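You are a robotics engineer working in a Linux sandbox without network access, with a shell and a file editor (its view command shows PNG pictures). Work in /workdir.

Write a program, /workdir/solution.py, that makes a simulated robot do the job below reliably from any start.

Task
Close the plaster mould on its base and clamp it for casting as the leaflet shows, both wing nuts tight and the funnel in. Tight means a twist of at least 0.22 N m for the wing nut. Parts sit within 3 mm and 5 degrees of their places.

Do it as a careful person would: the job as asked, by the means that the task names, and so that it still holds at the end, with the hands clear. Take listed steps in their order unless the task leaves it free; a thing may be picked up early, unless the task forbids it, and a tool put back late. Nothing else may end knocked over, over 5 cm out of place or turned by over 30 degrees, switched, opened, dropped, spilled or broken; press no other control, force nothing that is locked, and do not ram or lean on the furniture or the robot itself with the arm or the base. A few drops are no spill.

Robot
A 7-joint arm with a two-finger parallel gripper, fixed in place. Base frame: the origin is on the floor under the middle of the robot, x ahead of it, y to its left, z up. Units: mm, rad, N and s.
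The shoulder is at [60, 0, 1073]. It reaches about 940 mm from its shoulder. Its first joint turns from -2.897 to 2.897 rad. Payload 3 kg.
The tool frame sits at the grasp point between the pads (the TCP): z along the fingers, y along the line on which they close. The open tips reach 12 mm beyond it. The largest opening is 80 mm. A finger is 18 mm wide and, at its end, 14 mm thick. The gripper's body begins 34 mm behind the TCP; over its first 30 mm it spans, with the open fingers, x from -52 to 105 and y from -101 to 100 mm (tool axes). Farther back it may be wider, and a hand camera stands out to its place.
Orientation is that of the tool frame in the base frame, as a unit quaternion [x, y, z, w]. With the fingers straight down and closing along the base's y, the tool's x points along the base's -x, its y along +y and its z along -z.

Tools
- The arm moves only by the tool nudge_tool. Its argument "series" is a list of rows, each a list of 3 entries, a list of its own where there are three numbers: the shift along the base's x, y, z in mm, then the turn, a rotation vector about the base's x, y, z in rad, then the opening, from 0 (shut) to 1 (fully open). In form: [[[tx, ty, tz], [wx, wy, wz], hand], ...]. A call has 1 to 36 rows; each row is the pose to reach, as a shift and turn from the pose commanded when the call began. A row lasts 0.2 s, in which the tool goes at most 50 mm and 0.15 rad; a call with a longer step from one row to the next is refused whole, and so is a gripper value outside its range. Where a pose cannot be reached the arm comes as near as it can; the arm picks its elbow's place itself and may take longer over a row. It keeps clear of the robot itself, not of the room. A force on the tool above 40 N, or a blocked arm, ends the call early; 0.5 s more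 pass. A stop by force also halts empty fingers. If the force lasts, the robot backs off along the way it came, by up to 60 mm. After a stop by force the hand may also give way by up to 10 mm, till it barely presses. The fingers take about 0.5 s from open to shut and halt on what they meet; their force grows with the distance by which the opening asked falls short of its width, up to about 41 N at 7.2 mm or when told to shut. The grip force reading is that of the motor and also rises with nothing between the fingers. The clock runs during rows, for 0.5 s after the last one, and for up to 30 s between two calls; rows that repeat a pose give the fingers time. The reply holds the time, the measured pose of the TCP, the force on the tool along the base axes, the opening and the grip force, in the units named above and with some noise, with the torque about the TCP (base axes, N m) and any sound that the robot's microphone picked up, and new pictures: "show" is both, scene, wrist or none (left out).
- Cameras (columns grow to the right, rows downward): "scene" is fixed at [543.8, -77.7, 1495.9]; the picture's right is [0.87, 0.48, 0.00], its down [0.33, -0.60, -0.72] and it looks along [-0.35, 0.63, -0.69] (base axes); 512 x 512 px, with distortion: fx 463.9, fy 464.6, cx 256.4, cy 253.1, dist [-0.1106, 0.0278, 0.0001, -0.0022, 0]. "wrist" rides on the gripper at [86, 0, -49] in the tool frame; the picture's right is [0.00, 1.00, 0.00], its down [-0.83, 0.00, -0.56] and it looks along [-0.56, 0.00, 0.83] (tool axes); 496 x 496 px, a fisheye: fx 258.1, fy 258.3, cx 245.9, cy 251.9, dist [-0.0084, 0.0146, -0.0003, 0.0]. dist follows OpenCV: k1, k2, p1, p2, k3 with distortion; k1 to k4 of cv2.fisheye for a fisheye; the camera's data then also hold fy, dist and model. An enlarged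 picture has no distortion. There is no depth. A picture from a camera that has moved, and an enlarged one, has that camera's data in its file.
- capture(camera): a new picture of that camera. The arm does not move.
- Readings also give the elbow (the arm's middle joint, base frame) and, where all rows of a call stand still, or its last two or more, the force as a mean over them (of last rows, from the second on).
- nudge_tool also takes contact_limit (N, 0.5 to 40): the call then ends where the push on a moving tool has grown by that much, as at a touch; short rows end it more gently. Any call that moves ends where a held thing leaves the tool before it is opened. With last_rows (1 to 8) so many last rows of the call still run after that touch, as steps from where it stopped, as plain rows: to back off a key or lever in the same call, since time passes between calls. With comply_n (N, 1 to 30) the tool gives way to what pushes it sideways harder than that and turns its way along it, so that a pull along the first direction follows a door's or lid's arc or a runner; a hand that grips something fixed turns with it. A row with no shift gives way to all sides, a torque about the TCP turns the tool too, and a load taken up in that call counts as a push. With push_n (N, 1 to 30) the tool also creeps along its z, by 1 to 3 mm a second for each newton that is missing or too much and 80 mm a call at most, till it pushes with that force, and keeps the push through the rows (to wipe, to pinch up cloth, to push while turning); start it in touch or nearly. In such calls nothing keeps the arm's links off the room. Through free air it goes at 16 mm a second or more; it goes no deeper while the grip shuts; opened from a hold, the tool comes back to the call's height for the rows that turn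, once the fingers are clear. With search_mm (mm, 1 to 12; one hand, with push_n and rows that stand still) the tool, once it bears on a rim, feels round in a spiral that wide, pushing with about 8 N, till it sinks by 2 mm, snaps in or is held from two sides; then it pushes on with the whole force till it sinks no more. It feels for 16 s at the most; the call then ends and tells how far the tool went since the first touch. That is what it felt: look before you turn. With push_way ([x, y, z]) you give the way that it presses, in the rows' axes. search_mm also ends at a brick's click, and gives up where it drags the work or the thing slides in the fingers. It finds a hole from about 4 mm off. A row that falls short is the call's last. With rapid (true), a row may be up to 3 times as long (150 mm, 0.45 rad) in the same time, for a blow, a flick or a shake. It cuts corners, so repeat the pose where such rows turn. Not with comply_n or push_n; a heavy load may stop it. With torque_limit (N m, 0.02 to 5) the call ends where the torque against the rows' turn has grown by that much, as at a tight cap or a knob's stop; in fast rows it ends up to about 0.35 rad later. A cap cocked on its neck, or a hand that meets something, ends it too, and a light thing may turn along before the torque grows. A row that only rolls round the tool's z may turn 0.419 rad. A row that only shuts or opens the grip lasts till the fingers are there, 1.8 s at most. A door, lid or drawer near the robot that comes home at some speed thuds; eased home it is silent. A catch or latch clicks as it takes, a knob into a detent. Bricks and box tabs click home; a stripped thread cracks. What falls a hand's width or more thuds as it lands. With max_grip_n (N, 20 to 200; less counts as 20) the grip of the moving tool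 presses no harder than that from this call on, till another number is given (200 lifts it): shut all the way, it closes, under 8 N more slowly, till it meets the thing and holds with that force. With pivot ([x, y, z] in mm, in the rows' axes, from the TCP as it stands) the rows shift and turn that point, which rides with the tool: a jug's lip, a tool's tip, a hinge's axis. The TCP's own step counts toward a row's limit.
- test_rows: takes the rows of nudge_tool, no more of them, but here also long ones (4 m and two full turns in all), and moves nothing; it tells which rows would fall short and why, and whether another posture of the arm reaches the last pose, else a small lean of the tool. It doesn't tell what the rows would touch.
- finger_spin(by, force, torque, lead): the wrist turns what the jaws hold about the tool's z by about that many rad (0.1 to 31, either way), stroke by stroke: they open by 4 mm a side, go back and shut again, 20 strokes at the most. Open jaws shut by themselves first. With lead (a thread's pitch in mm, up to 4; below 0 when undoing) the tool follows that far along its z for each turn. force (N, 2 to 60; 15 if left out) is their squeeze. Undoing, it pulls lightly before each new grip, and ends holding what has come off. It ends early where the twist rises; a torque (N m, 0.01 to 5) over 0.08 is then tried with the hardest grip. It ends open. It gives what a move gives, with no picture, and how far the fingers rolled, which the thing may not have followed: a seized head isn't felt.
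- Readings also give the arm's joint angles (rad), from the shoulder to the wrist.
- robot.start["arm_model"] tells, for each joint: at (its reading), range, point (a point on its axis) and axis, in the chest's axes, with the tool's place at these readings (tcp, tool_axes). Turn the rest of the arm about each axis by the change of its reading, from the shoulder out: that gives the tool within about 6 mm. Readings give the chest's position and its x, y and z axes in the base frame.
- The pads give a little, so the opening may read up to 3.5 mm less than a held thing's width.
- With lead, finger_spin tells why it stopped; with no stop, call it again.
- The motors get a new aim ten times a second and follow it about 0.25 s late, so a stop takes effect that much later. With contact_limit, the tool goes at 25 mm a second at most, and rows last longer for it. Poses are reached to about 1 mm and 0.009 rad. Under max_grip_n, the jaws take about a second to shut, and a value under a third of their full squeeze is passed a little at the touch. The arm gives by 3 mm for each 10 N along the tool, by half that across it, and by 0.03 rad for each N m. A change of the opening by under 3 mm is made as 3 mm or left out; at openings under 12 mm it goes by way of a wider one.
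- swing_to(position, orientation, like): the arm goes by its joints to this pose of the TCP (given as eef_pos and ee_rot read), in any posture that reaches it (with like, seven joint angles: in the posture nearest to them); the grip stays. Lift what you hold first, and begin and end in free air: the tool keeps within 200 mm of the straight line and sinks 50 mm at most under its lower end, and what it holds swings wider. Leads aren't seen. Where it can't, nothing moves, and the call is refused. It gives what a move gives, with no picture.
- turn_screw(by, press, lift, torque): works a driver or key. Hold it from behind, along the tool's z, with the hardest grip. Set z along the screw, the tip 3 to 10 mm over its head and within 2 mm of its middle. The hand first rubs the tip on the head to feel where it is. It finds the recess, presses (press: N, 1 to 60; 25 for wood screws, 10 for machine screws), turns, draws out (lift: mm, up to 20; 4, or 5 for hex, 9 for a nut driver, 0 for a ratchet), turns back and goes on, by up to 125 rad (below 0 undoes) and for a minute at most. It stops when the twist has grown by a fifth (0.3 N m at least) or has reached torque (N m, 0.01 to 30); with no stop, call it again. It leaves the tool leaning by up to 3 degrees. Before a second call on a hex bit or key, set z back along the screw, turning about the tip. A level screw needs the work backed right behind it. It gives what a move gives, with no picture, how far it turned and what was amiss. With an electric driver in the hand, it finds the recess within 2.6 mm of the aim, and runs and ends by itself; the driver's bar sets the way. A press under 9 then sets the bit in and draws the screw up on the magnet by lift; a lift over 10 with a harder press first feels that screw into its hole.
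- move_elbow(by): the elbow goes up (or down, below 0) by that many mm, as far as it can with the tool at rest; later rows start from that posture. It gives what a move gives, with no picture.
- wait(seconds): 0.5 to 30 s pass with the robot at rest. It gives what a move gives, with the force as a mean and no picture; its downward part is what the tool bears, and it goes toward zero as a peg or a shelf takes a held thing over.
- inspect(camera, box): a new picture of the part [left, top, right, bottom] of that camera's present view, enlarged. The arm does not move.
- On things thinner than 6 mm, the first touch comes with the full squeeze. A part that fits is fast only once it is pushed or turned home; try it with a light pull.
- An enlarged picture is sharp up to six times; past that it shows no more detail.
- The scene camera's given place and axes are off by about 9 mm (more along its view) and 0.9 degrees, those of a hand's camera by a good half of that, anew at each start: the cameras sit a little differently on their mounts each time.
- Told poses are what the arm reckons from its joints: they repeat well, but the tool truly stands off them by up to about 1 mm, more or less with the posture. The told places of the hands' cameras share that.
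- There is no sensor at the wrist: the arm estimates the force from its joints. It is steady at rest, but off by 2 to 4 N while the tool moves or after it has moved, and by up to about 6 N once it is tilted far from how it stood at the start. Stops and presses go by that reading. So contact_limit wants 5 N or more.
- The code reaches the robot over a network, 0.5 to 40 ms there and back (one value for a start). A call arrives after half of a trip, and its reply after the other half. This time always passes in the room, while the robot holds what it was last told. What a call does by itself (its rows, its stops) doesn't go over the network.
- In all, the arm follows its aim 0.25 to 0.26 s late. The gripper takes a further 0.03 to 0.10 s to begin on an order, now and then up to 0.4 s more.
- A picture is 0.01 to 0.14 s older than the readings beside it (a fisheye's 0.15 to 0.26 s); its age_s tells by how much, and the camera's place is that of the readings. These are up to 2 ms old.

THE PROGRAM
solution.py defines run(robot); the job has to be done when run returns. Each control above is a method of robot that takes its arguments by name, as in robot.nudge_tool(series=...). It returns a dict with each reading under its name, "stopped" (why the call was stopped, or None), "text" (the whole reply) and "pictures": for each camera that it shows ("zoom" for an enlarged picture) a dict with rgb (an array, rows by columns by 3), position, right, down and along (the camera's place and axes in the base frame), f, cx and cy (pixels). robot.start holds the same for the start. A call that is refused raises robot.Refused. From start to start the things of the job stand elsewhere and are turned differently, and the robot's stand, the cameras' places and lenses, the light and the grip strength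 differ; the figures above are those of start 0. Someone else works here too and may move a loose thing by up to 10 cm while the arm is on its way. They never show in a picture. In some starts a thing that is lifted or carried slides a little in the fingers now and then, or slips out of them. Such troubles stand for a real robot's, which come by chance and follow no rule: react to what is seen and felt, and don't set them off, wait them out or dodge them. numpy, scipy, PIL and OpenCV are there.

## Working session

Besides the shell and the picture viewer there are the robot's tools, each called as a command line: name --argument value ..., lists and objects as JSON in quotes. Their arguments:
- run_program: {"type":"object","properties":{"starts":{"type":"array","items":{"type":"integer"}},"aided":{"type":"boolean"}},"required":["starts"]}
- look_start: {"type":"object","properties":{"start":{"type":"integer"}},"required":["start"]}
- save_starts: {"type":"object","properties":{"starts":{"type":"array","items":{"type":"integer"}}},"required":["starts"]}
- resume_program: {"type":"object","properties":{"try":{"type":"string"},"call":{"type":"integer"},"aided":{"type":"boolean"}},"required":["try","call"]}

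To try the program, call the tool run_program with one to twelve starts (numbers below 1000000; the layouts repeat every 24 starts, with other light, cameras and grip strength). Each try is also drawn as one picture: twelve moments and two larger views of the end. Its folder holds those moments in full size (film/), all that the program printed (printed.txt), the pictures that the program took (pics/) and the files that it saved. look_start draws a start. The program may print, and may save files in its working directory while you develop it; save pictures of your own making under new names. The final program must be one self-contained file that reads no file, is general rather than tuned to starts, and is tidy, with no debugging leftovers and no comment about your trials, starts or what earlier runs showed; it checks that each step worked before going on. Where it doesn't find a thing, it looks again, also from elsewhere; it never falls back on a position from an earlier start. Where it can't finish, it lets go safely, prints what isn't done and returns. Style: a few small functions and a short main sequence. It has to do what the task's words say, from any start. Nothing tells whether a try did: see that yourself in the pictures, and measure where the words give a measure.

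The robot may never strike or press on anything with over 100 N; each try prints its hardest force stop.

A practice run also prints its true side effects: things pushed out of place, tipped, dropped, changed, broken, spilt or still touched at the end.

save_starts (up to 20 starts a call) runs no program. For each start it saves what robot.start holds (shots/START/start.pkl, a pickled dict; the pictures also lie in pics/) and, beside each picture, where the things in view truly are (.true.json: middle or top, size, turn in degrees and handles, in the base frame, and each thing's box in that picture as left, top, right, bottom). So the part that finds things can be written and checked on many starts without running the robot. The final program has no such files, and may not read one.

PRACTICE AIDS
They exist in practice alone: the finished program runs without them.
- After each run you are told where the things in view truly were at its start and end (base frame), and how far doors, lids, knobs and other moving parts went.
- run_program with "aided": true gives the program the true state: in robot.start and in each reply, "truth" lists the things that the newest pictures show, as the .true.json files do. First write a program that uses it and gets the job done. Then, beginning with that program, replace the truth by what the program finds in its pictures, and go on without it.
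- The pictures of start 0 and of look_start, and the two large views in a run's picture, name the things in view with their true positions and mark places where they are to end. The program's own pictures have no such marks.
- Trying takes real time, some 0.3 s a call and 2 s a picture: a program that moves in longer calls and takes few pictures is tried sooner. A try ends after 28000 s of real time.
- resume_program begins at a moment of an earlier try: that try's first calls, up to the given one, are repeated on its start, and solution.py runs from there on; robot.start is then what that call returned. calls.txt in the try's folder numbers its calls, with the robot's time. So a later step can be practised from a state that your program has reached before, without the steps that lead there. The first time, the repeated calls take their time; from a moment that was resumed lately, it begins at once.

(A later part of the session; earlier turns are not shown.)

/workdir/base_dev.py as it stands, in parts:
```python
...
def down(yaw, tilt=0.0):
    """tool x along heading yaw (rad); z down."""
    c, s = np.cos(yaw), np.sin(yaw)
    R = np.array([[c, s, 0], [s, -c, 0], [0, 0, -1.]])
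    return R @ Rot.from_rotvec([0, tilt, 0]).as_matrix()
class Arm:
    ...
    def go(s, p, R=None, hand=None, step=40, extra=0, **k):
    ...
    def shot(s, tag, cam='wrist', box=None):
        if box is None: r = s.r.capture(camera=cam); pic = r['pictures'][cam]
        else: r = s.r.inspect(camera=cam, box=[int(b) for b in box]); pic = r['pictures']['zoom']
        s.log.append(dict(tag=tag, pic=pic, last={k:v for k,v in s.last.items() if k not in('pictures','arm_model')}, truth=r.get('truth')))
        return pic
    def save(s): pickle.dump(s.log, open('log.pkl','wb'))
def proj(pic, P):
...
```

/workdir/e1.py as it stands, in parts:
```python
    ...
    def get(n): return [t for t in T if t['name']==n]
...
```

View /workdir/v/a.png

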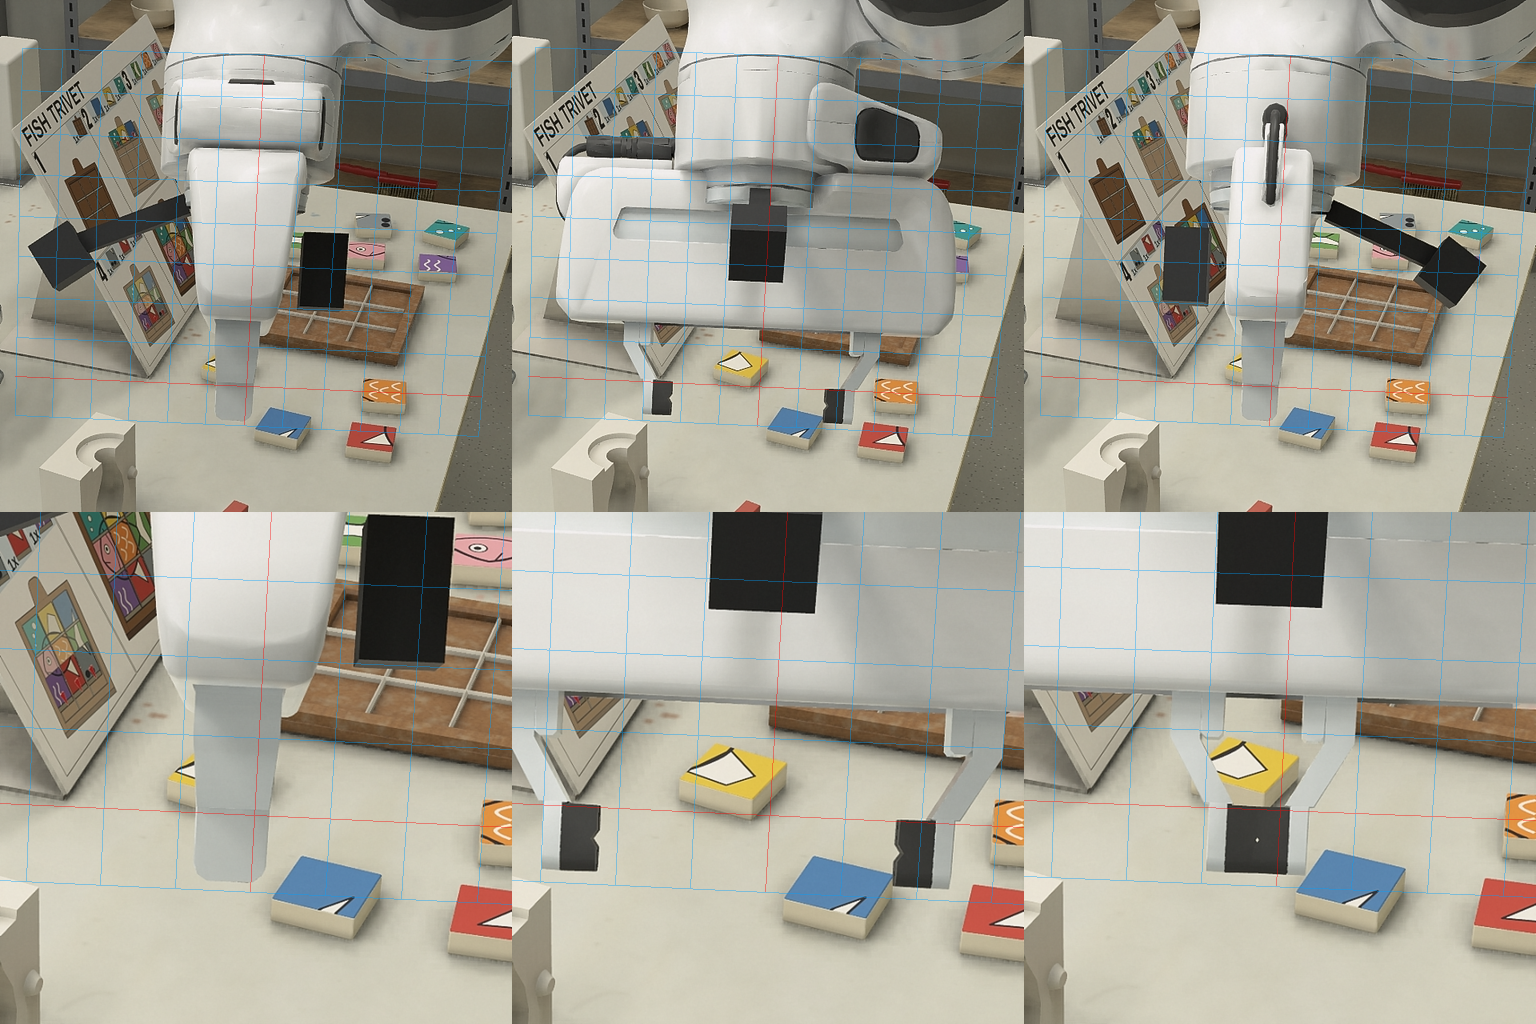

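View /workdir/v/b.png

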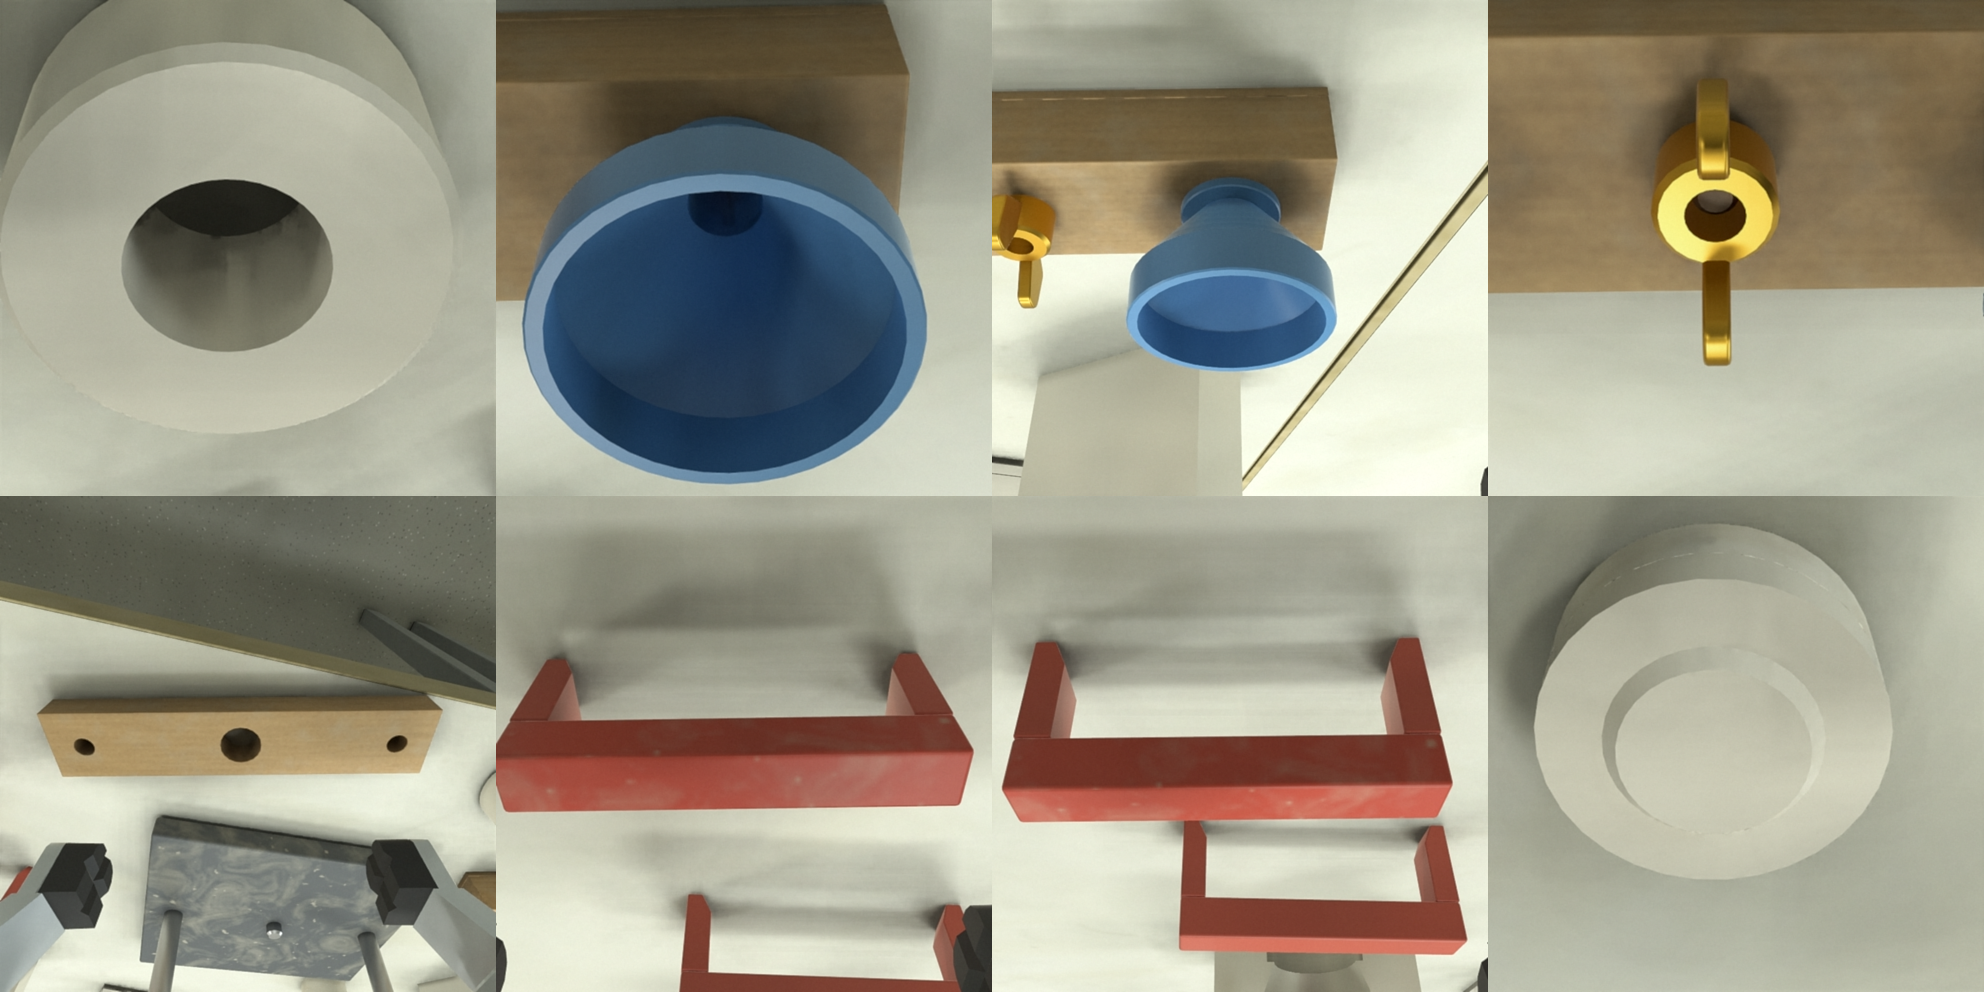

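```bash
cd /workdir; cat > t1.py <<'EOF'
from base_dev import *
from PIL import Image
np.set_printoptions(precision=2,suppress=True,linewidth=150)
for run in ('003','005'):
  L=pickle.load(open(f'runs/{run}_start1/log.pkl','rb'))
  for k,e in enumerate(L):
    pic=e['pic']
    if pic.get('model')!='fisheye': continue
    R=Rot.from_quat(e['last']['ee_rot']).as_matrix(); p=np.array(e['last']['eef_pos'])
    print(k,e['tag'],R.T@(pic['position']-p), R.T@pic['along']*100, R.T@pic['right']*100)
z=[e['pic']['rgb'] for e in L if e['tag'].startswith('hand')]
Image.fromarray(np.hstack(z[8:10])).save('v/b.png')
EOF
python3 t1.py
```

```text
0 leaf [ 86.34  -0.98 -48.52] [-56.2   -0.15  82.72] [ -0.18 100.     0.07]
4 base [ 86.41  -1.03 -48.11] [-56.27   0.04  82.67] [  0.   100.01  -0.05]
6 base [ 84.87  -0.22 -47.99] [-56.39   0.01  82.58] [ -0.07 100.    -0.06]
8 base [ 87.06   0.08 -48.34] [-56.16   0.15  82.73] [  0.06 100.01  -0.15]
10 half [ 86.92  -0.63 -48.17] [-56.17  -0.07  82.74] [ -0.12 100.     0.01]
12 half [ 85.28   1.27 -48.38] [-56.15  -0.08  82.75] [ -0.04 100.     0.07]
14 half [ 85.24  -0.93 -48.29] [-56.31  -0.    82.64] [ -0.   100.     0.01]
16 half [ 85.91   1.03 -48.18] [-56.18  -0.03  82.73] [ -0.   100.     0.03]
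18 half [ 86.27  -1.05 -48.34] [-56.19  -0.16  82.71] [ -0.03 100.     0.17]
20 half [ 86.97  -0.11 -48.43] [-56.06  -0.05  82.81] [  0.05 100.     0.1 ]
10 plaster collar [ 85.75  -0.99 -48.17] [-56.27  -0.1   82.66] [-0.11 99.99  0.04]
12 slip funnel [ 86.34  -1.25 -48.01] [-56.29   0.04  82.65] [  0.   100.    -0.05]
14 slip funnel [ 86.56  -0.98 -48.54] [-56.12  -0.06  82.77] [  0.08 100.     0.13]
16 wing nut [ 86.66  -1.11 -48.42] [-56.07  -0.1   82.79] [ -0.13 100.     0.03]
18 clamp bar [ 86.35  -1.14 -48.41] [-56.24   0.04  82.69] [  0.06 100.     0.01]
20 mould yoke [ 85.99  -0.62 -48.22] [-56.2   -0.07  82.71] [ -0.1  100.     0.02]
22 mould yoke [ 86.38  -1.29 -48.33] [-56.34  -0.01  82.62] [ -0.07 100.    -0.04]
24 plaster foot plug [ 84.98  -0.87 -48.45] [-56.22  -0.04  82.7 ] [-0.   99.99  0.04]
```

View /workdir/v/b.png

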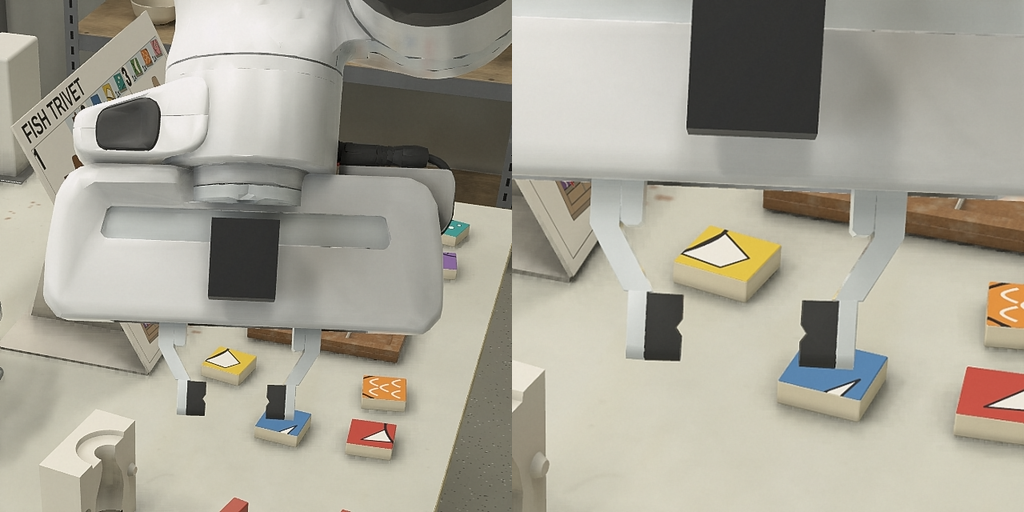

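```bash
mkdir -p /workdir/src; cd /workdir; cat > src/a_geom.py <<'EOF'
"""Closes the plaster mould on its base and clamps it, in the order of the leaflet.

Every part has a small solid model. Its edges are matched with those in the pictures, on the
table, in the fingers and on the mould, and each step is checked before the next one begins.
Units are mm, rad and N; a pose is a 4 x 4 matrix.
"""
import cv2
import numpy as np
from numpy.linalg import inv, norm
from scipy.spatial.transform import Rotation

DEG = np.pi / 180


class Trouble(Exception):
    """A step did not work."""


# ---------------------------------------------------------------- poses

def pose(x=0.0, y=0.0, z=0.0, rx=0.0, ry=0.0, rz=0.0):
    T = np.eye(4)
    T[:3, :3] = Rotation.from_rotvec([rx, ry, rz]).as_matrix()
    T[:3, 3] = x, y, z
    return T


def apply(T, points):
    return np.asarray(points, float) @ T[:3, :3].T + T[:3, 3]


def turn_of(T):
    return Rotation.from_matrix(T[:3, :3]).as_rotvec()


def heading(T):
    return np.arctan2(T[1, 0], T[0, 0])


def unit(v):
    return v / np.maximum(norm(v, axis=-1, keepdims=True), 1e-9)


# ---------------------------------------------------------------- solid models

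def line(a, b):
    """Points along a straight edge, each with its direction."""
    a, b = np.array(a, float), np.array(b, float)
    n = max(2, int(norm(b - a) / (2 + norm(b - a) / 60)))
    points = a + (np.arange(n)[:, None] + 0.5) / n * (b - a)
    return np.hstack([points, np.tile(unit(b - a), (n, 1))])


class Box:
    def __init__(self, x, y, z):
        self.low, self.high = np.array([x, y, z], float).T

    def depth(self, P):
        return np.minimum(P - self.low, self.high - P).min(-1)

    def creases(self):
        corners = [np.where([i & 1, i & 2, i & 4], self.high, self.low) for i in range(8)]
        return np.vstack([line(corners[i], corners[i | k]) for i in range(8) for k in (1, 2, 4) if not i & k])

    def outline(self, eye):
        return []


class Round:
    """A body of revolution about an upright axis; its profile is a list of (z, radius)."""

    def __init__(self, *profile, x=0.0):
        self.z, self.r = np.array(profile, float).T
        self.x = x

    def depth(self, P):
        side = np.interp(P[..., 2], self.z, self.r) - np.hypot(P[..., 0] - self.x, P[..., 1])
        return np.minimum(side, np.minimum(P[..., 2] - self.z[0], self.z[-1] - P[..., 2]))

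    def creases(self):
        a = [np.linspace(0, 2 * np.pi, int(16 + 2 * r), endpoint=False) + 0.04 for r in self.r]
        return np.vstack([np.c_[self.x + r * np.cos(t), r * np.sin(t), z + 0 * t, -np.sin(t), np.cos(t), 0 * t]
                          for z, r, t in zip(self.z, self.r, a)])

    def outline(self, eye):
        lines, away = [], np.hypot(eye[0] - self.x, eye[1])
        for z0, r0, z1, r1 in zip(self.z, self.r, self.z[1:], self.r[1:]):
            cos = (r0 + (eye[2] - z0) * (r1 - r0) / max(z1 - z0, 1e-6)) / max(away, 1e-6)
            if z1 - z0 > 3 and abs(cos) < 0.95:
                for t in np.arctan2(eye[1], eye[0] - self.x) + np.array([1, -1]) * np.arccos(cos):
                    lines.append(line(*[[self.x + r * np.cos(t), r * np.sin(t), z] for z, r in ((z0, r0), (z1, r1))]))
        return lines


class Shape:
    """Solids less holes, with the edges that a picture can show."""

    def __init__(self, solids, holes=(), drawn=()):
        self.solids, self.holes = solids, holes
        edges = np.vstack([s.creases() for s in (*solids, *holes)])
        u = unit(np.cross(edges[:, 3:], [0.48, 0.6, 0.64]))
        v = np.cross(edges[:, 3:], u)
        share = np.mean([self.depth(edges[:, :3] + 0.4 * (np.cos(t) * u + np.sin(t) * v)) > 0
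                         for t in np.arange(36) * 10 * DEG], axis=0)
        self.creases = np.vstack([edges[(abs(share - 0.5) > 0.07) & (abs(share - 0.5) < 0.42)], *drawn])
        self.low, self.high = self.creases[:, :3].min(0), self.creases[:, :3].max(0)

    def depth(self, P):
        """How far inside the points lie; below 0 outside."""
        inside = np.max([s.depth(P) for s in self.solids], axis=0)
        return np.min([inside] + [-h.depth(P) for h in self.holes], axis=0)

    def edges(self, eye):
        return np.vstack([self.creases] + [e for s in self.solids for e in s.outline(eye)])

    def hides(self, eye, points, slack=0.0):
        """Which of the points it hides from the eye."""
        ray = eye - points
        ray = np.where(abs(ray) < 1e-6, 1e-6, ray)
        ends = np.sort([(self.low - slack - 0.5 - points) / ray, (self.high + slack + 0.5 - points) / ray], axis=0)
        first, last = np.maximum(ends[0].max(1), 0), np.minimum(ends[1].min(1), 1)
        hidden = first < last
        t = first[hidden, None] + (last - first)[hidden, None] * np.linspace(0.02, 1, 40) ** 1.5
        hidden[hidden] = (self.depth(points[hidden, None] + t[..., None] * ray[hidden, None]) > 0.2 - slack).any(1)
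        return hidden
EOF
cat > src/c_view.py <<'EOF'


# ---------------------------------------------------------------- pictures

class View:
    """A picture, its camera's pose, and the things known to be in the way as (shape, pose)."""

    def __init__(self, picture, camera, blockers=()):
        self.data, self.camera, self.blockers = picture, camera, list(blockers)
        self.image = np.log(picture["rgb"].astype(np.float32) + 40) * 200
        grain = self.image - cv2.GaussianBlur(self.image, (0, 0), 1.5)
        self.grain = float(np.clip(np.percentile(abs(grain[::3, ::3]), 45), 0.5, 3))

    def pixels(self, P):
        """Pixels of points given in the camera's axes."""
        return project(self.data, P)

    def sample(self, image, pixels):
        x, y = np.moveaxis(pixels.astype(np.float32), -1, 0)
        return cv2.remap(image, x, y, cv2.INTER_LINEAR, borderMode=cv2.BORDER_REPLICATE)

    def shows(self, P):
        size = np.array(self.image.shape[1::-1])
        return (abs(self.pixels(P) - size / 2) < size / 2 - 4).all(-1) & (P[..., 2] > 0.4 * norm(P, axis=-1))

    def visible_edges(self, shape, T):
        """The edge points of a shape, at the pose T in the camera's axes, that this picture shows."""
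        eye = inv(T)[:3, 3]
        edges = shape.edges(eye)
        edges = edges[self.shows(apply(T, edges[:, :3]))]
        edges = edges[~shape.hides(eye, edges[:, :3])]
        for other, where in self.blockers:
            to_other = inv(where) @ self.camera
            edges = edges[~other.hides(to_other[:3, 3], apply(to_other @ T, edges[:, :3]), slack=0.8)]
        return edges

    def match(self, edges, T, reach):
        """For each edge point: the picture's edge near it, the normal, mm per pixel, and how clear it is."""
        P = apply(T, edges[:, :3])
        at = self.pixels(P)
        along = self.pixels(P + edges[:, 3:] @ T[:3, :3].T) - at
        normal = unit(along)[:, ::-1] * [1, -1]
        across = unit(np.cross(P, edges[:, 3:] @ T[:3, :3].T))
        scale = 1 / np.maximum(abs(((self.pixels(P + across) - at) * normal).sum(1)), 1e-3)
        span = np.clip(reach / scale, 1.5, 60)
        steps = np.arange(-int(span.max()) - 5, int(span.max()) + 6)
        strip = np.mean([self.sample(self.image, (at + k * along)[:, None] + steps[:, None] * normal[:, None])
                         for k in np.linspace(-1.2, 1.2, 7)], axis=0)
        slope = strip[:, 5:-3] - strip[:, 3:-5]
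        sharp = np.minimum(norm(slope, axis=2), norm(slope - (strip[:, 8:] - strip[:, 6:-2]
                                                              + strip[:, 2:-6] - strip[:, :-8]) / 2, axis=2))
        slope, steps = norm(slope, axis=2), steps[5:-5]
        left, mid, right = slope[:, :-2], slope[:, 1:-1], slope[:, 2:]
        clear = sharp[:, 1:-1] ** 2 / (sharp[:, 1:-1] ** 2 + (5 * self.grain) ** 2) * ((mid >= left) & (mid > right))
        merit = clear * (1 + 0.1 * np.log1p(mid)) * np.maximum(1 - (steps / (span[:, None] + 1)) ** 2, 0)
        i = np.arange(len(P)), merit.argmax(1)
        shift = steps[i[1]] + (right[i] - left[i]) / np.maximum(2 * (2 * mid[i] - left[i] - right[i]), 1e-3) * (merit[i] > 0)
        return at + shift[:, None] * normal, normal, scale, clear[i] * (merit[i] > 0)


def project(camera, P):
    x, y, z = np.moveaxis(P, -1, 0)
    k = camera.get("dist", np.zeros(5))
    if camera.get("model") == "fisheye":
        r = np.maximum(np.hypot(x, y), 1e-9)
        t = np.arctan2(r, z)
        gain = t * np.polyval([k[3], k[2], k[1], k[0], 1], t * t) / r
        a, b = x * gain, y * gain
    else:
        x, y = x / np.maximum(z, 1), y / np.maximum(z, 1)
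        r2 = x * x + y * y
        gain = np.polyval([k[4], k[1], k[0], 1], np.minimum(r2, 2))
        a = x * gain + 2 * k[2] * x * y + k[3] * (r2 + 2 * x * x)
        b = y * gain + 2 * k[3] * x * y + k[2] * (r2 + 2 * y * y)
    return np.stack([camera["f"] * a + camera["cx"], camera.get("fy", camera["f"]) * b + camera["cy"]], -1)


def fit(links, spread, reaches=(6, 4, 3, 2, 1.2, 0.8)):
    """Finds the numbers x that lay the models' edges on those of the pictures.

    A link is (view, shape, function of x that gives the shape's pose in the camera's axes);
    spread tells how far from 0 each number is expected. Returns x and the share of edges found.
    """
    spread = np.array(spread, float)
    x, support = np.zeros(len(spread)), 0.0
    for reach in reaches:
        terms = []
        for view, shape, where in links:
            edges = view.visible_edges(shape, where(x))
            if len(edges) > 5:
                terms.append((view, where, edges[:, :3], *view.match(edges, where(x), reach)))
        if not terms:
            return x, 0.0
        scale, clear = (np.concatenate([t[i] for t in terms]) for i in (5, 6))

        def misses(x):
            return np.concatenate([((view.pixels(apply(where(x), P)) - at) * normal).sum(1)
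                                   for view, where, P, at, normal, *_ in terms]) * scale

        J = np.array([misses(x + 1e-3 * s) - misses(x) for s in np.diag(spread)]).T / 1e-3
        start, step = misses(x), np.zeros(len(x))
        for width in (1.0, 0.6, 0.4, 0.3, 0.25):
            miss = start + J @ step
            weight = clear / (1 + (miss / (width * reach + 0.3 * scale)) ** 2) ** 2 / (0.3 * reach + 0.3 + scale) ** 2
            step -= np.linalg.solve(J.T * weight @ J + np.eye(len(x)), J.T * weight @ miss + x / spread + step)
        x = x + step * spread
        support = np.mean(clear * np.exp(-((start + J @ step) / (0.4 + 0.7 * scale)) ** 2))
    return x, support
EOF
cat > dv.py <<'EOF'
import pickle, sys, numpy as np, cv2
from PIL import Image
np.set_printoptions(precision=2,suppress=True,linewidth=160)
def draw(view, items, scale=1):
    im=view.data['rgb'].copy()
    if scale!=1: im=cv2.resize(im,None,fx=scale,fy=scale,interpolation=cv2.INTER_CUBIC)
    for shape,T in items:
        Tc=np.linalg.inv(view.camera)@T
        e=view.visible_edges(shape,Tc)
        for u,v in (view.pixels(e[:,:3]@Tc[:3,:3].T+Tc[:3,3])+.5)*scale-.5:
            cv2.circle(im,(int(round(u*16)),int(round(v*16))),14,(255,0,255),-1,cv2.LINE_AA,4)
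    return im
def sheet(ims,cols,path,scale=1):
    h=max(i.shape[0] for i in ims);w=max(i.shape[1] for i in ims)
    M=np.zeros((h*((len(ims)+cols-1)//cols),w*cols,3),np.uint8)
    for k,i in enumerate(ims): M[k//cols*h:k//cols*h+i.shape[0],k%cols*w:k%cols*w+i.shape[1]]=i
    if scale!=1: M=cv2.resize(M,None,fx=scale,fy=scale,interpolation=cv2.INTER_AREA)
    Image.fromarray(M).save(path)
EOF
cat > t2.py <<'EOF'
exec(open('src/a_geom.py').read()+open('src/c_view.py').read())
from dv import *
L=pickle.load(open('runs/003_start1/log.pkl','rb'))
L2=pickle.load(open('runs/005_start1/log.pkl','rb'))
M0=pose(86,0,-48.3); M0[:3,:3]=np.array([[0,1,0],[-.827,0,-.5622],[-.5622,0,.827]]).T
def told(pic):
    T=np.eye(4); T[:3,:3]=Rotation.from_matrix(np.c_[pic['right'],pic['down'],pic['along']]).as_matrix(); T[:3,3]=pic['position']; return T
BASE=Shape([Box((-100,100),(-85,85),(-15,0)),Round((0,6),(7,6),(9,4.5))]+[Round((0,7),(125,7),(125,4),(155,4),x=x) for x in(-75,75)])
B=pose(396,495,765,rz=-45*DEG)
V=[View(e['pic'],told(e['pic'])) for e in L if e['tag'].startswith('base')]
print([v.grain for v in V])
links=[(v,BASE,lambda x,v=v: inv(v.camera@pose(*x[:6]))@B@pose(x[6],x[7],x[8],0,0,x[9])) for v in V]
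import time; t=time.time()
x,s=fit(links,[5,5,5,.01,.01,.01,3,3,3,.01],(10,8,6,4,3,2,1.2,.8)); print(x[:3],x[3:6]/DEG,x[6:9],x[9]/DEG,s,time.time()-t)
for v in V: v.camera=v.camera@pose(*x[:6])
sheet([draw(v,[(BASE,B@pose(x[6],x[7],x[8],0,0,x[9]))],1.5) for v in V[1::2][:2]],2,'v/a.png')
EOF
python3 t2.py
```

```text
[0.98046875, 0.8663330078125, 0.8968505859375, 0.7977294921875, 0.8545103073120117, 0.7838134765625]
[ 1.53  2.19 -0.8 ] [-0.29  0.35  0.41] [ 0.96 -0.28 -0.59] 0.17547450098725104 0.5959711230646003 0.8291428089141846
```

View /workdir/v/a.png

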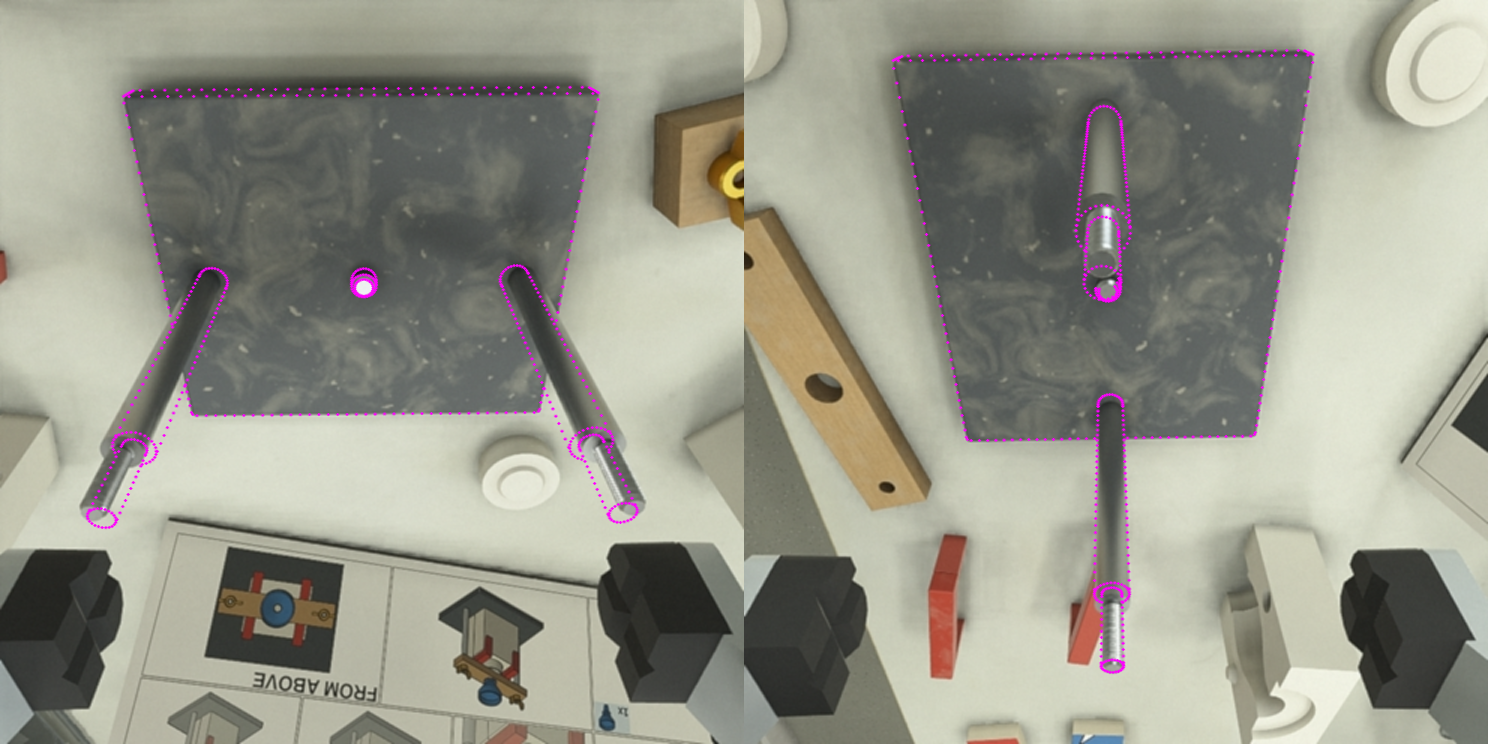

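```bash
cd /workdir; cat > e1.py <<'EOF'
def run(robot):
    A = Arm(robot)
    T = robot.start['truth']
    def get(n): return [t for t in T if t['name']==n]
    sc=robot.start['pictures']['scene']
    def info(tag):
        r=A.last; print(tag,r['eef_pos'],'w',r['gripper_width'],'gf',r['gripper_force'],'F',r['ft_force'],r['stopped'])
    def zoom(tag,P,rad):
        pic=dict(robot.start['pictures']['wrist']); R=A.R
        pic.update(position=A.p+R@[86,0,-48.3],right=R[:,1],down=R@[-.827,0,-.5622],along=R@[-.5622,0,.827])
        u,v=proj(pic,P)[0]; h=max(42,258*rad/np.linalg.norm(P-pic['position']))
        A.shot(tag,box=[max(0,u-h),max(0,v-h),min(496,u+h),min(496,v+h)])
    def look(tag, P, yaw, h, rad, tilt=0):
        P=np.array(P,float); R=down(np.radians(yaw),np.radians(tilt))
        p = P - R[:,2]*h + R[:,0]*(-86+(h+49)*0.675)
        A.go(p,R,extra=2); zoom(tag,P,rad)
    def show(tag,turns):
        P=np.array([200,520,1170.])
        v=P-sc['position']; v/=np.linalg.norm(v)
        z0=np.array([0,0,-1.]); z0=z0-v*(z0@v); z0/=np.linalg.norm(z0)
        A.go([300,450,1120],down(np.radians(240)))
        for a,lean,half in turns:
            z=z0*np.cos(np.radians(lean))-v*np.sin(np.radians(lean))
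            x=np.cross(z,v); x/=np.linalg.norm(x); x=Rot.from_rotvec(z*np.radians(a)).apply(x)
            if x@[-1,-1,0]<0 and a==0: x=-x
            A.go(P,np.c_[x,np.cross(z,x),z],extra=3); info(tag)
            u,w=proj(sc,A.p+A.R[:,2]*(half-35))[0]
            A.shot(tag+'_s','scene',[u-half,w-half,u+half,w+half])
        A.go([300,450,1120],down(np.radians(240)))
    b=np.array(get('casting base')[0]['centre'])
    A.go([b[0],b[1],1060],down(np.radians(225)))
    for yaw,h,tilt in ((165,150,0),(225,140,-20),(285,150,0),(345,150,-10),(405,200,0)): look('base',[b[0],b[1],840],yaw,h,170,tilt)
    A.go([A.p[0],A.p[1],1060],down(np.radians(300)))
    A.go([A.p[0],A.p[1],1060],down(np.radians(225)))
    for n,k,y0,h,rad,gz,dy,gy in (('plaster foot plug',0,225,70,40,764,0,0),('plaster collar',0,225,70,45,766,0,0),('slip funnel',0,238,80,50,818,0,0),('wing nut',1,238,60,35,793,0,0),
                     ('mould yoke',1,301,70,65,795,0,0),('clamp bar',0,328,90,110,764,0,0),('plaster mould half',1,307,130,90,849,0,6.8)):
        t=get(n)[k]; c=np.array(t['centre'])
        A.go([c[0],c[1],1000],down(np.radians(y0)),hand=1)
        for d,tilt in ((-70,0),(60,0),(0,-15)) if n!='plaster mould half' else ((-90,-15),(-45,0),(40,0)): look(n,c,y0+d,h,rad,tilt)
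        a=np.radians(t['yaw']); g=np.array([c[0]-gy*np.sin(a),c[1]+gy*np.cos(a),gz])
        R=down(np.radians(y0))
        A.go(g+[0,0,60],R,hand=.7 if gy else 1,extra=1); A.go(g+[0,0,15],R,extra=2); A.go(g,R,step=10,extra=1); info(n)
        A.go(g,R,hand=0,extra=4); info(n)
        A.go(g+[0,0,45],R,step=15,extra=2); info(n); zoom(n+'_h',A.p,rad+10)
        A.go([g[0],g[1],1060],R)
        show(n,{'plaster foot plug':[(0,35,42)],'plaster collar':[(0,0,42),(0,35,42)],'slip funnel':[(0,0,42)],'wing nut':[(0,0,42),(0,35,42)],'mould yoke':[(0,0,42),(0,25,42)],'clamp bar':[(0,35,70)],'plaster mould half':[(0,0,60),(0,35,60)]}[n])
        A.go([g[0],g[1],1060],R); A.go(g+[0,0,40],R,extra=1);A.go(g+[0,0,8],R,extra=1); A.go(g+[0,0,1],R,step=3,contact_limit=8); info(n)
        A.go(A.p,R,hand=.6 if gy else 1,extra=2); A.go([g[0],g[1],1000],R)
        A.save()
EOF
cat base_dev.py e1.py > solution.py
```

```text
(no output)
```

run_program --starts '[1]' --aided true

```text
start 1: the program ran to its end; ended at 278 s after 189 calls; force stops 5, the hardest at 57 N; side effects: none; picture: runs/006_start1/film.png
truly, at the start (base frame, mm): plaster foot plug middle [427.0, 661.0, 761.0], turned -130.0 degrees; plaster mould half middle [289.0, 748.0, 802.0], turned 176.0 degrees; plaster mould half middle [647.0, 397.0, 802.0], turned -53.0 degrees; mould yoke middle [488.0, 234.0, 773.0], turned 35.0 degrees; mould yoke middle [552.0, 318.0, 773.0], turned -149.0 degrees; plaster collar middle [201.0, 468.0, 763.0], turned 48.0 degrees; clamp bar middle [327.0, 340.0, 758.0], turned 148.0 degrees; slip funnel middle [152.0, 624.0, 788.0], turned 148.0 degrees; wing nut middle [205.0, 592.0, 791.0], turned 58.0 degrees; wing nut middle [246.0, 567.0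, 791.0], turned 58.0 degrees; casting base middle [396.0, 495.0, 835.0], turned -45.0 degrees; red picture tile middle [658.0, 71.0, 757.0], turned 140.0 degrees; blue picture tile middle [721.0, 141.0, 757.0], turned -140.0 degrees
truly, at the end (base frame, mm): plaster foot plug middle [493.0, 642.0, 761.0], turned -102.0 degrees; plaster mould half middle [289.0, 748.0, 802.0], turned 176.0 degrees; plaster mould half middle [648.0, 397.0, 802.0], turned -52.0 degrees; mould yoke middle [488.0, 234.0, 773.0], turned 35.0 degrees; mould yoke middle [543.0, 305.0, 773.0], turned -174.0 degrees; plaster collar middle [200.0, 465.0, 763.0], turned 48.0 degrees; clamp bar middle [355.0, 387.0, 758.0], turned 151.0 degrees; slip funnel middle [162.0, 636.0, 788.0], turned 62.0 degrees; wing nut middle [579.0, 308.0, 761.0], turned -101.0 degrees; wing nut middle [205.0, 511.0, 758.0], turned -179.0 degrees; spares box back clip middle [884.0, 417.0, 836.0], turned to 0.0 degrees (shut 0.0, open 120.0); casting base middle [415.0, 503.0, 835.0], turned -47.0 degrees; blue picture tile middle [721.0, 141.0, 757.0], turned -140.0 degrees; black kidney rib middle [934.0, 467.0, 763.0]; spares box lid middle [967.0, 527.0, 838.0], turned 143.0 degrees; leaflet middle [598.0, 758.0, 883.0], turned -59.0 degrees
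truly, parts that move: spares box back clip turns from 0 (shut) to 120 (open) degrees: 0 at the start, 0 to 0 on the way, 0 at the end; tool box back clip turns from 0 (shut) to 120 (open) degrees: 0 at the start, 0 to 0 on the way, 0 at the end
slip funnel [152.6, 623.7, 862.8] w 55.4 gf 36.7 F [-3.0, 0.8, -0.5] None
slip funnel [199.7, 519.9, 1170.0] w 55.4 gf 37.0 F [-0.7, -0.4, -1.0] None
slip funnel [153.1, 624.8, 818.6] w 55.4 gf 36.7 F [-2.4, 0.8, 0.2] None
wing nut [247.1, 570.1, 805.1] w 80.0 gf 0.0 F [-1.8, -0.4, 0.6] stopped in row 3: the force on the tool passed its limit at 40 N (the readings are from after the stop); the commanded pose is now the measured one
wing nut [242.6, 573.8, 806.2] w 30.7 gf 37.2 F [-10.4, 6.8, 25.0] None
wing nut [249.5, 559.9, 824.1] w 0.0 gf 26.1 F [-2.1, -0.1, -1.0] None
wing nut [200.2, 520.3, 1170.4] w 0.0 gf 26.9 F [-2.2, -0.8, -2.1] None
wing nut [200.2, 520.4, 1169.7] w 0.0 gf 26.7 F [-3.7, -1.1, 0.9] None
wing nut [245.6, 565.6, 806.7] w 0.0 gf 0.0 F [-1.5, -0.5, 1.6] stopped in row 3: the force on the tool changed by as much as was asked; the commanded pose now lies on the row's line, as far along as the tool got
mould yoke [551.8, 317.6, 795.3] w 80.0 gf 0.0 F [-2.3, -0.5, 1.8] None
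mould yoke [552.1, 317.5, 794.6] w 15.4 gf 37.0 F [-3.2, 0.4, 1.3] None
mould yoke [552.1, 318.2, 839.8] w 15.4 gf 36.7 F [-2.7, 0.6, -1.7] None
mould yoke [201.0, 519.6, 1169.1] w 15.4 gf 37.0 F [-2.3, -1.2, 0.7] None
mould yoke [200.0, 520.4, 1170.7] w 15.4 gf 37.6 F [-2.9, -2.5, 0.7] None
mould yoke [551.7, 317.8, 795.6] w 15.4 gf 37.0 F [-1.3, 0.2, 1.2] None
clamp bar [326.8, 340.5, 775.0] w 80.0 gf 0.2 F [-1.6, -6.2, 29.2] None
clamp bar [326.3, 339.1, 775.4] w 78.1 gf 0.1 F [-1.8, 0.4, 0.3] stopped in row 1: the force on the tool passed its limit at 44 N (the readings are from after the stop); the commanded pose is now the measured one
clamp bar [326.6, 339.9, 809.1] w 0.0 gf 28.5 F [-2.2, 0.3, -0.5] None
clamp bar [200.3, 520.3, 1170.8] w 0.0 gf 28.8 F [-1.9, -2.0, 0.6] None
clamp bar [326.9, 340.5, 778.3] w 0.0 gf 0.0 F [-2.3, 1.1, 1.1] stopped in row 3: the force on the tool changed by as much as was asked; the commanded pose now lies on the row's line, as far along as the tool got
plaster mould half [652.4, 401.0, 849.0] w 56.0 gf 0.0 F [-3.6, 1.1, 1.7] None
plaster mould half [652.2, 401.4, 849.4] w 33.3 gf 37.2 F [-1.6, -0.4, 1.4] None
plaster mould half [652.3, 400.8, 893.7] w 33.3 gf 37.0 F [-3.9, 0.6, -4.3] None
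plaster mould half [200.1, 520.6, 1170.0] w 33.3 gf 37.5 F [-1.6, 0.8, -4.3] None
plaster mould half [200.3, 520.1, 1170.5] w 33.3 gf 37.9 F [-2.4, -0.8, -3.1] None
plaster mould half [652.1, 400.9, 849.7] w 33.1 gf 36.9 F [-2.7, 0.9, -4.1] None
```

```bash
cd /workdir; head -20 runs/006_start1/printed.txt | cut -c1-170; cat > t1.py <<'EOF'
from dv import *
L=pickle.load(open('runs/006_start1/log.pkl','rb'))
print([(k,e['tag']) for k,e in enumerate(L) if e['tag'][-2:] in('_s','_h')])
sheet([e['pic']['rgb'] for e in L if e['tag'].endswith('_s')],4,'v/a.png',.8)
sheet([e['pic']['rgb'] for e in L if e['tag'].endswith('_h')],4,'v/b.png',.7)
EOF
python3 t1.py
```

```text
plaster foot plug [428.7, 663.9, 781.0] w 80.0 gf 0.4 F [-6.1, -7.6, 32.7] None
plaster foot plug [433.7, 665.1, 781.7] w 42.9 gf 0.1 F [-2.0, 1.1, 1.9] stopped in row 2: the force on the tool passed its limit at 57 N (the readings are from after the
plaster foot plug [426.2, 660.5, 808.7] w 0.0 gf 25.4 F [-2.6, -0.4, -1.2] None
plaster foot plug [200.5, 520.7, 1170.0] w 0.0 gf 26.0 F [-2.0, -1.1, 0.9] None
plaster foot plug [427.6, 661.6, 765.8] w 0.0 gf 25.6 F [-1.8, 0.7, -0.2] None
plaster collar [200.5, 467.6, 765.3] w 80.0 gf 0.2 F [-1.3, 0.6, 1.2] None
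plaster collar [201.1, 468.0, 766.5] w 55.7 gf 37.3 F [-2.5, 1.4, -0.6] None
plaster collar [201.2, 468.1, 811.6] w 55.7 gf 37.2 F [-0.8, 0.0, -2.6] None
plaster collar [199.9, 520.1, 1168.8] w 55.7 gf 37.1 F [-3.2, -1.4, -1.5] None
plaster collar [199.7, 519.7, 1169.8] w 55.7 gf 37.1 F [-3.6, -2.2, 0.1] None
plaster collar [200.6, 468.6, 767.2] w 55.7 gf 36.8 F [-1.1, -0.7, 0.9] None
slip funnel [151.6, 623.7, 817.5] w 79.5 gf 0.1 F [-3.9, -0.8, 0.1] None
slip funnel [152.5, 624.3, 818.2] w 55.4 gf 36.6 F [-2.8, 0.0, -0.7] None
slip funnel [152.6, 623.7, 862.8] w 55.4 gf 36.7 F [-3.0, 0.8, -0.5] None
slip funnel [199.7, 519.9, 1170.0] w 55.4 gf 37.0 F [-0.7, -0.4, -1.0] None
slip funnel [153.1, 624.8, 818.6] w 55.4 gf 36.7 F [-2.4, 0.8, 0.2] None
wing nut [247.1, 570.1, 805.1] w 80.0 gf 0.0 F [-1.8, -0.4, 0.6] stopped in row 3: the force on the tool passed its limit at 40 N (the readings are from after the stop); 
wing nut [242.6, 573.8, 806.2] w 30.7 gf 37.2 F [-10.4, 6.8, 25.0] None
wing nut [249.5, 559.9, 824.1] w 0.0 gf 26.1 F [-2.1, -0.1, -1.0] None
wing nut [200.2, 520.3, 1170.4] w 0.0 gf 26.9 F [-2.2, -0.8, -2.1] None
[(8, 'plaster foot plug_h'), (9, 'plaster foot plug_s'), (13, 'plaster collar_h'), (14, 'plaster collar_s'), (15, 'plaster collar_s'), (19, 'slip funnel_h'), (20, 'slip funnel_s'), (24, 'wing nut_h'), (25, 'wing nut_s'), (26, 'wing nut_s'), (30, 'mould yoke_h'), (31, 'mould yoke_s'), (32, 'mould yoke_s'), (36, 'clamp bar_h'), (37, 'clamp bar_s'), (41, 'plaster mould half_h'), (42, 'plaster mould half_s'), (43, 'plaster mould half_s')]
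```

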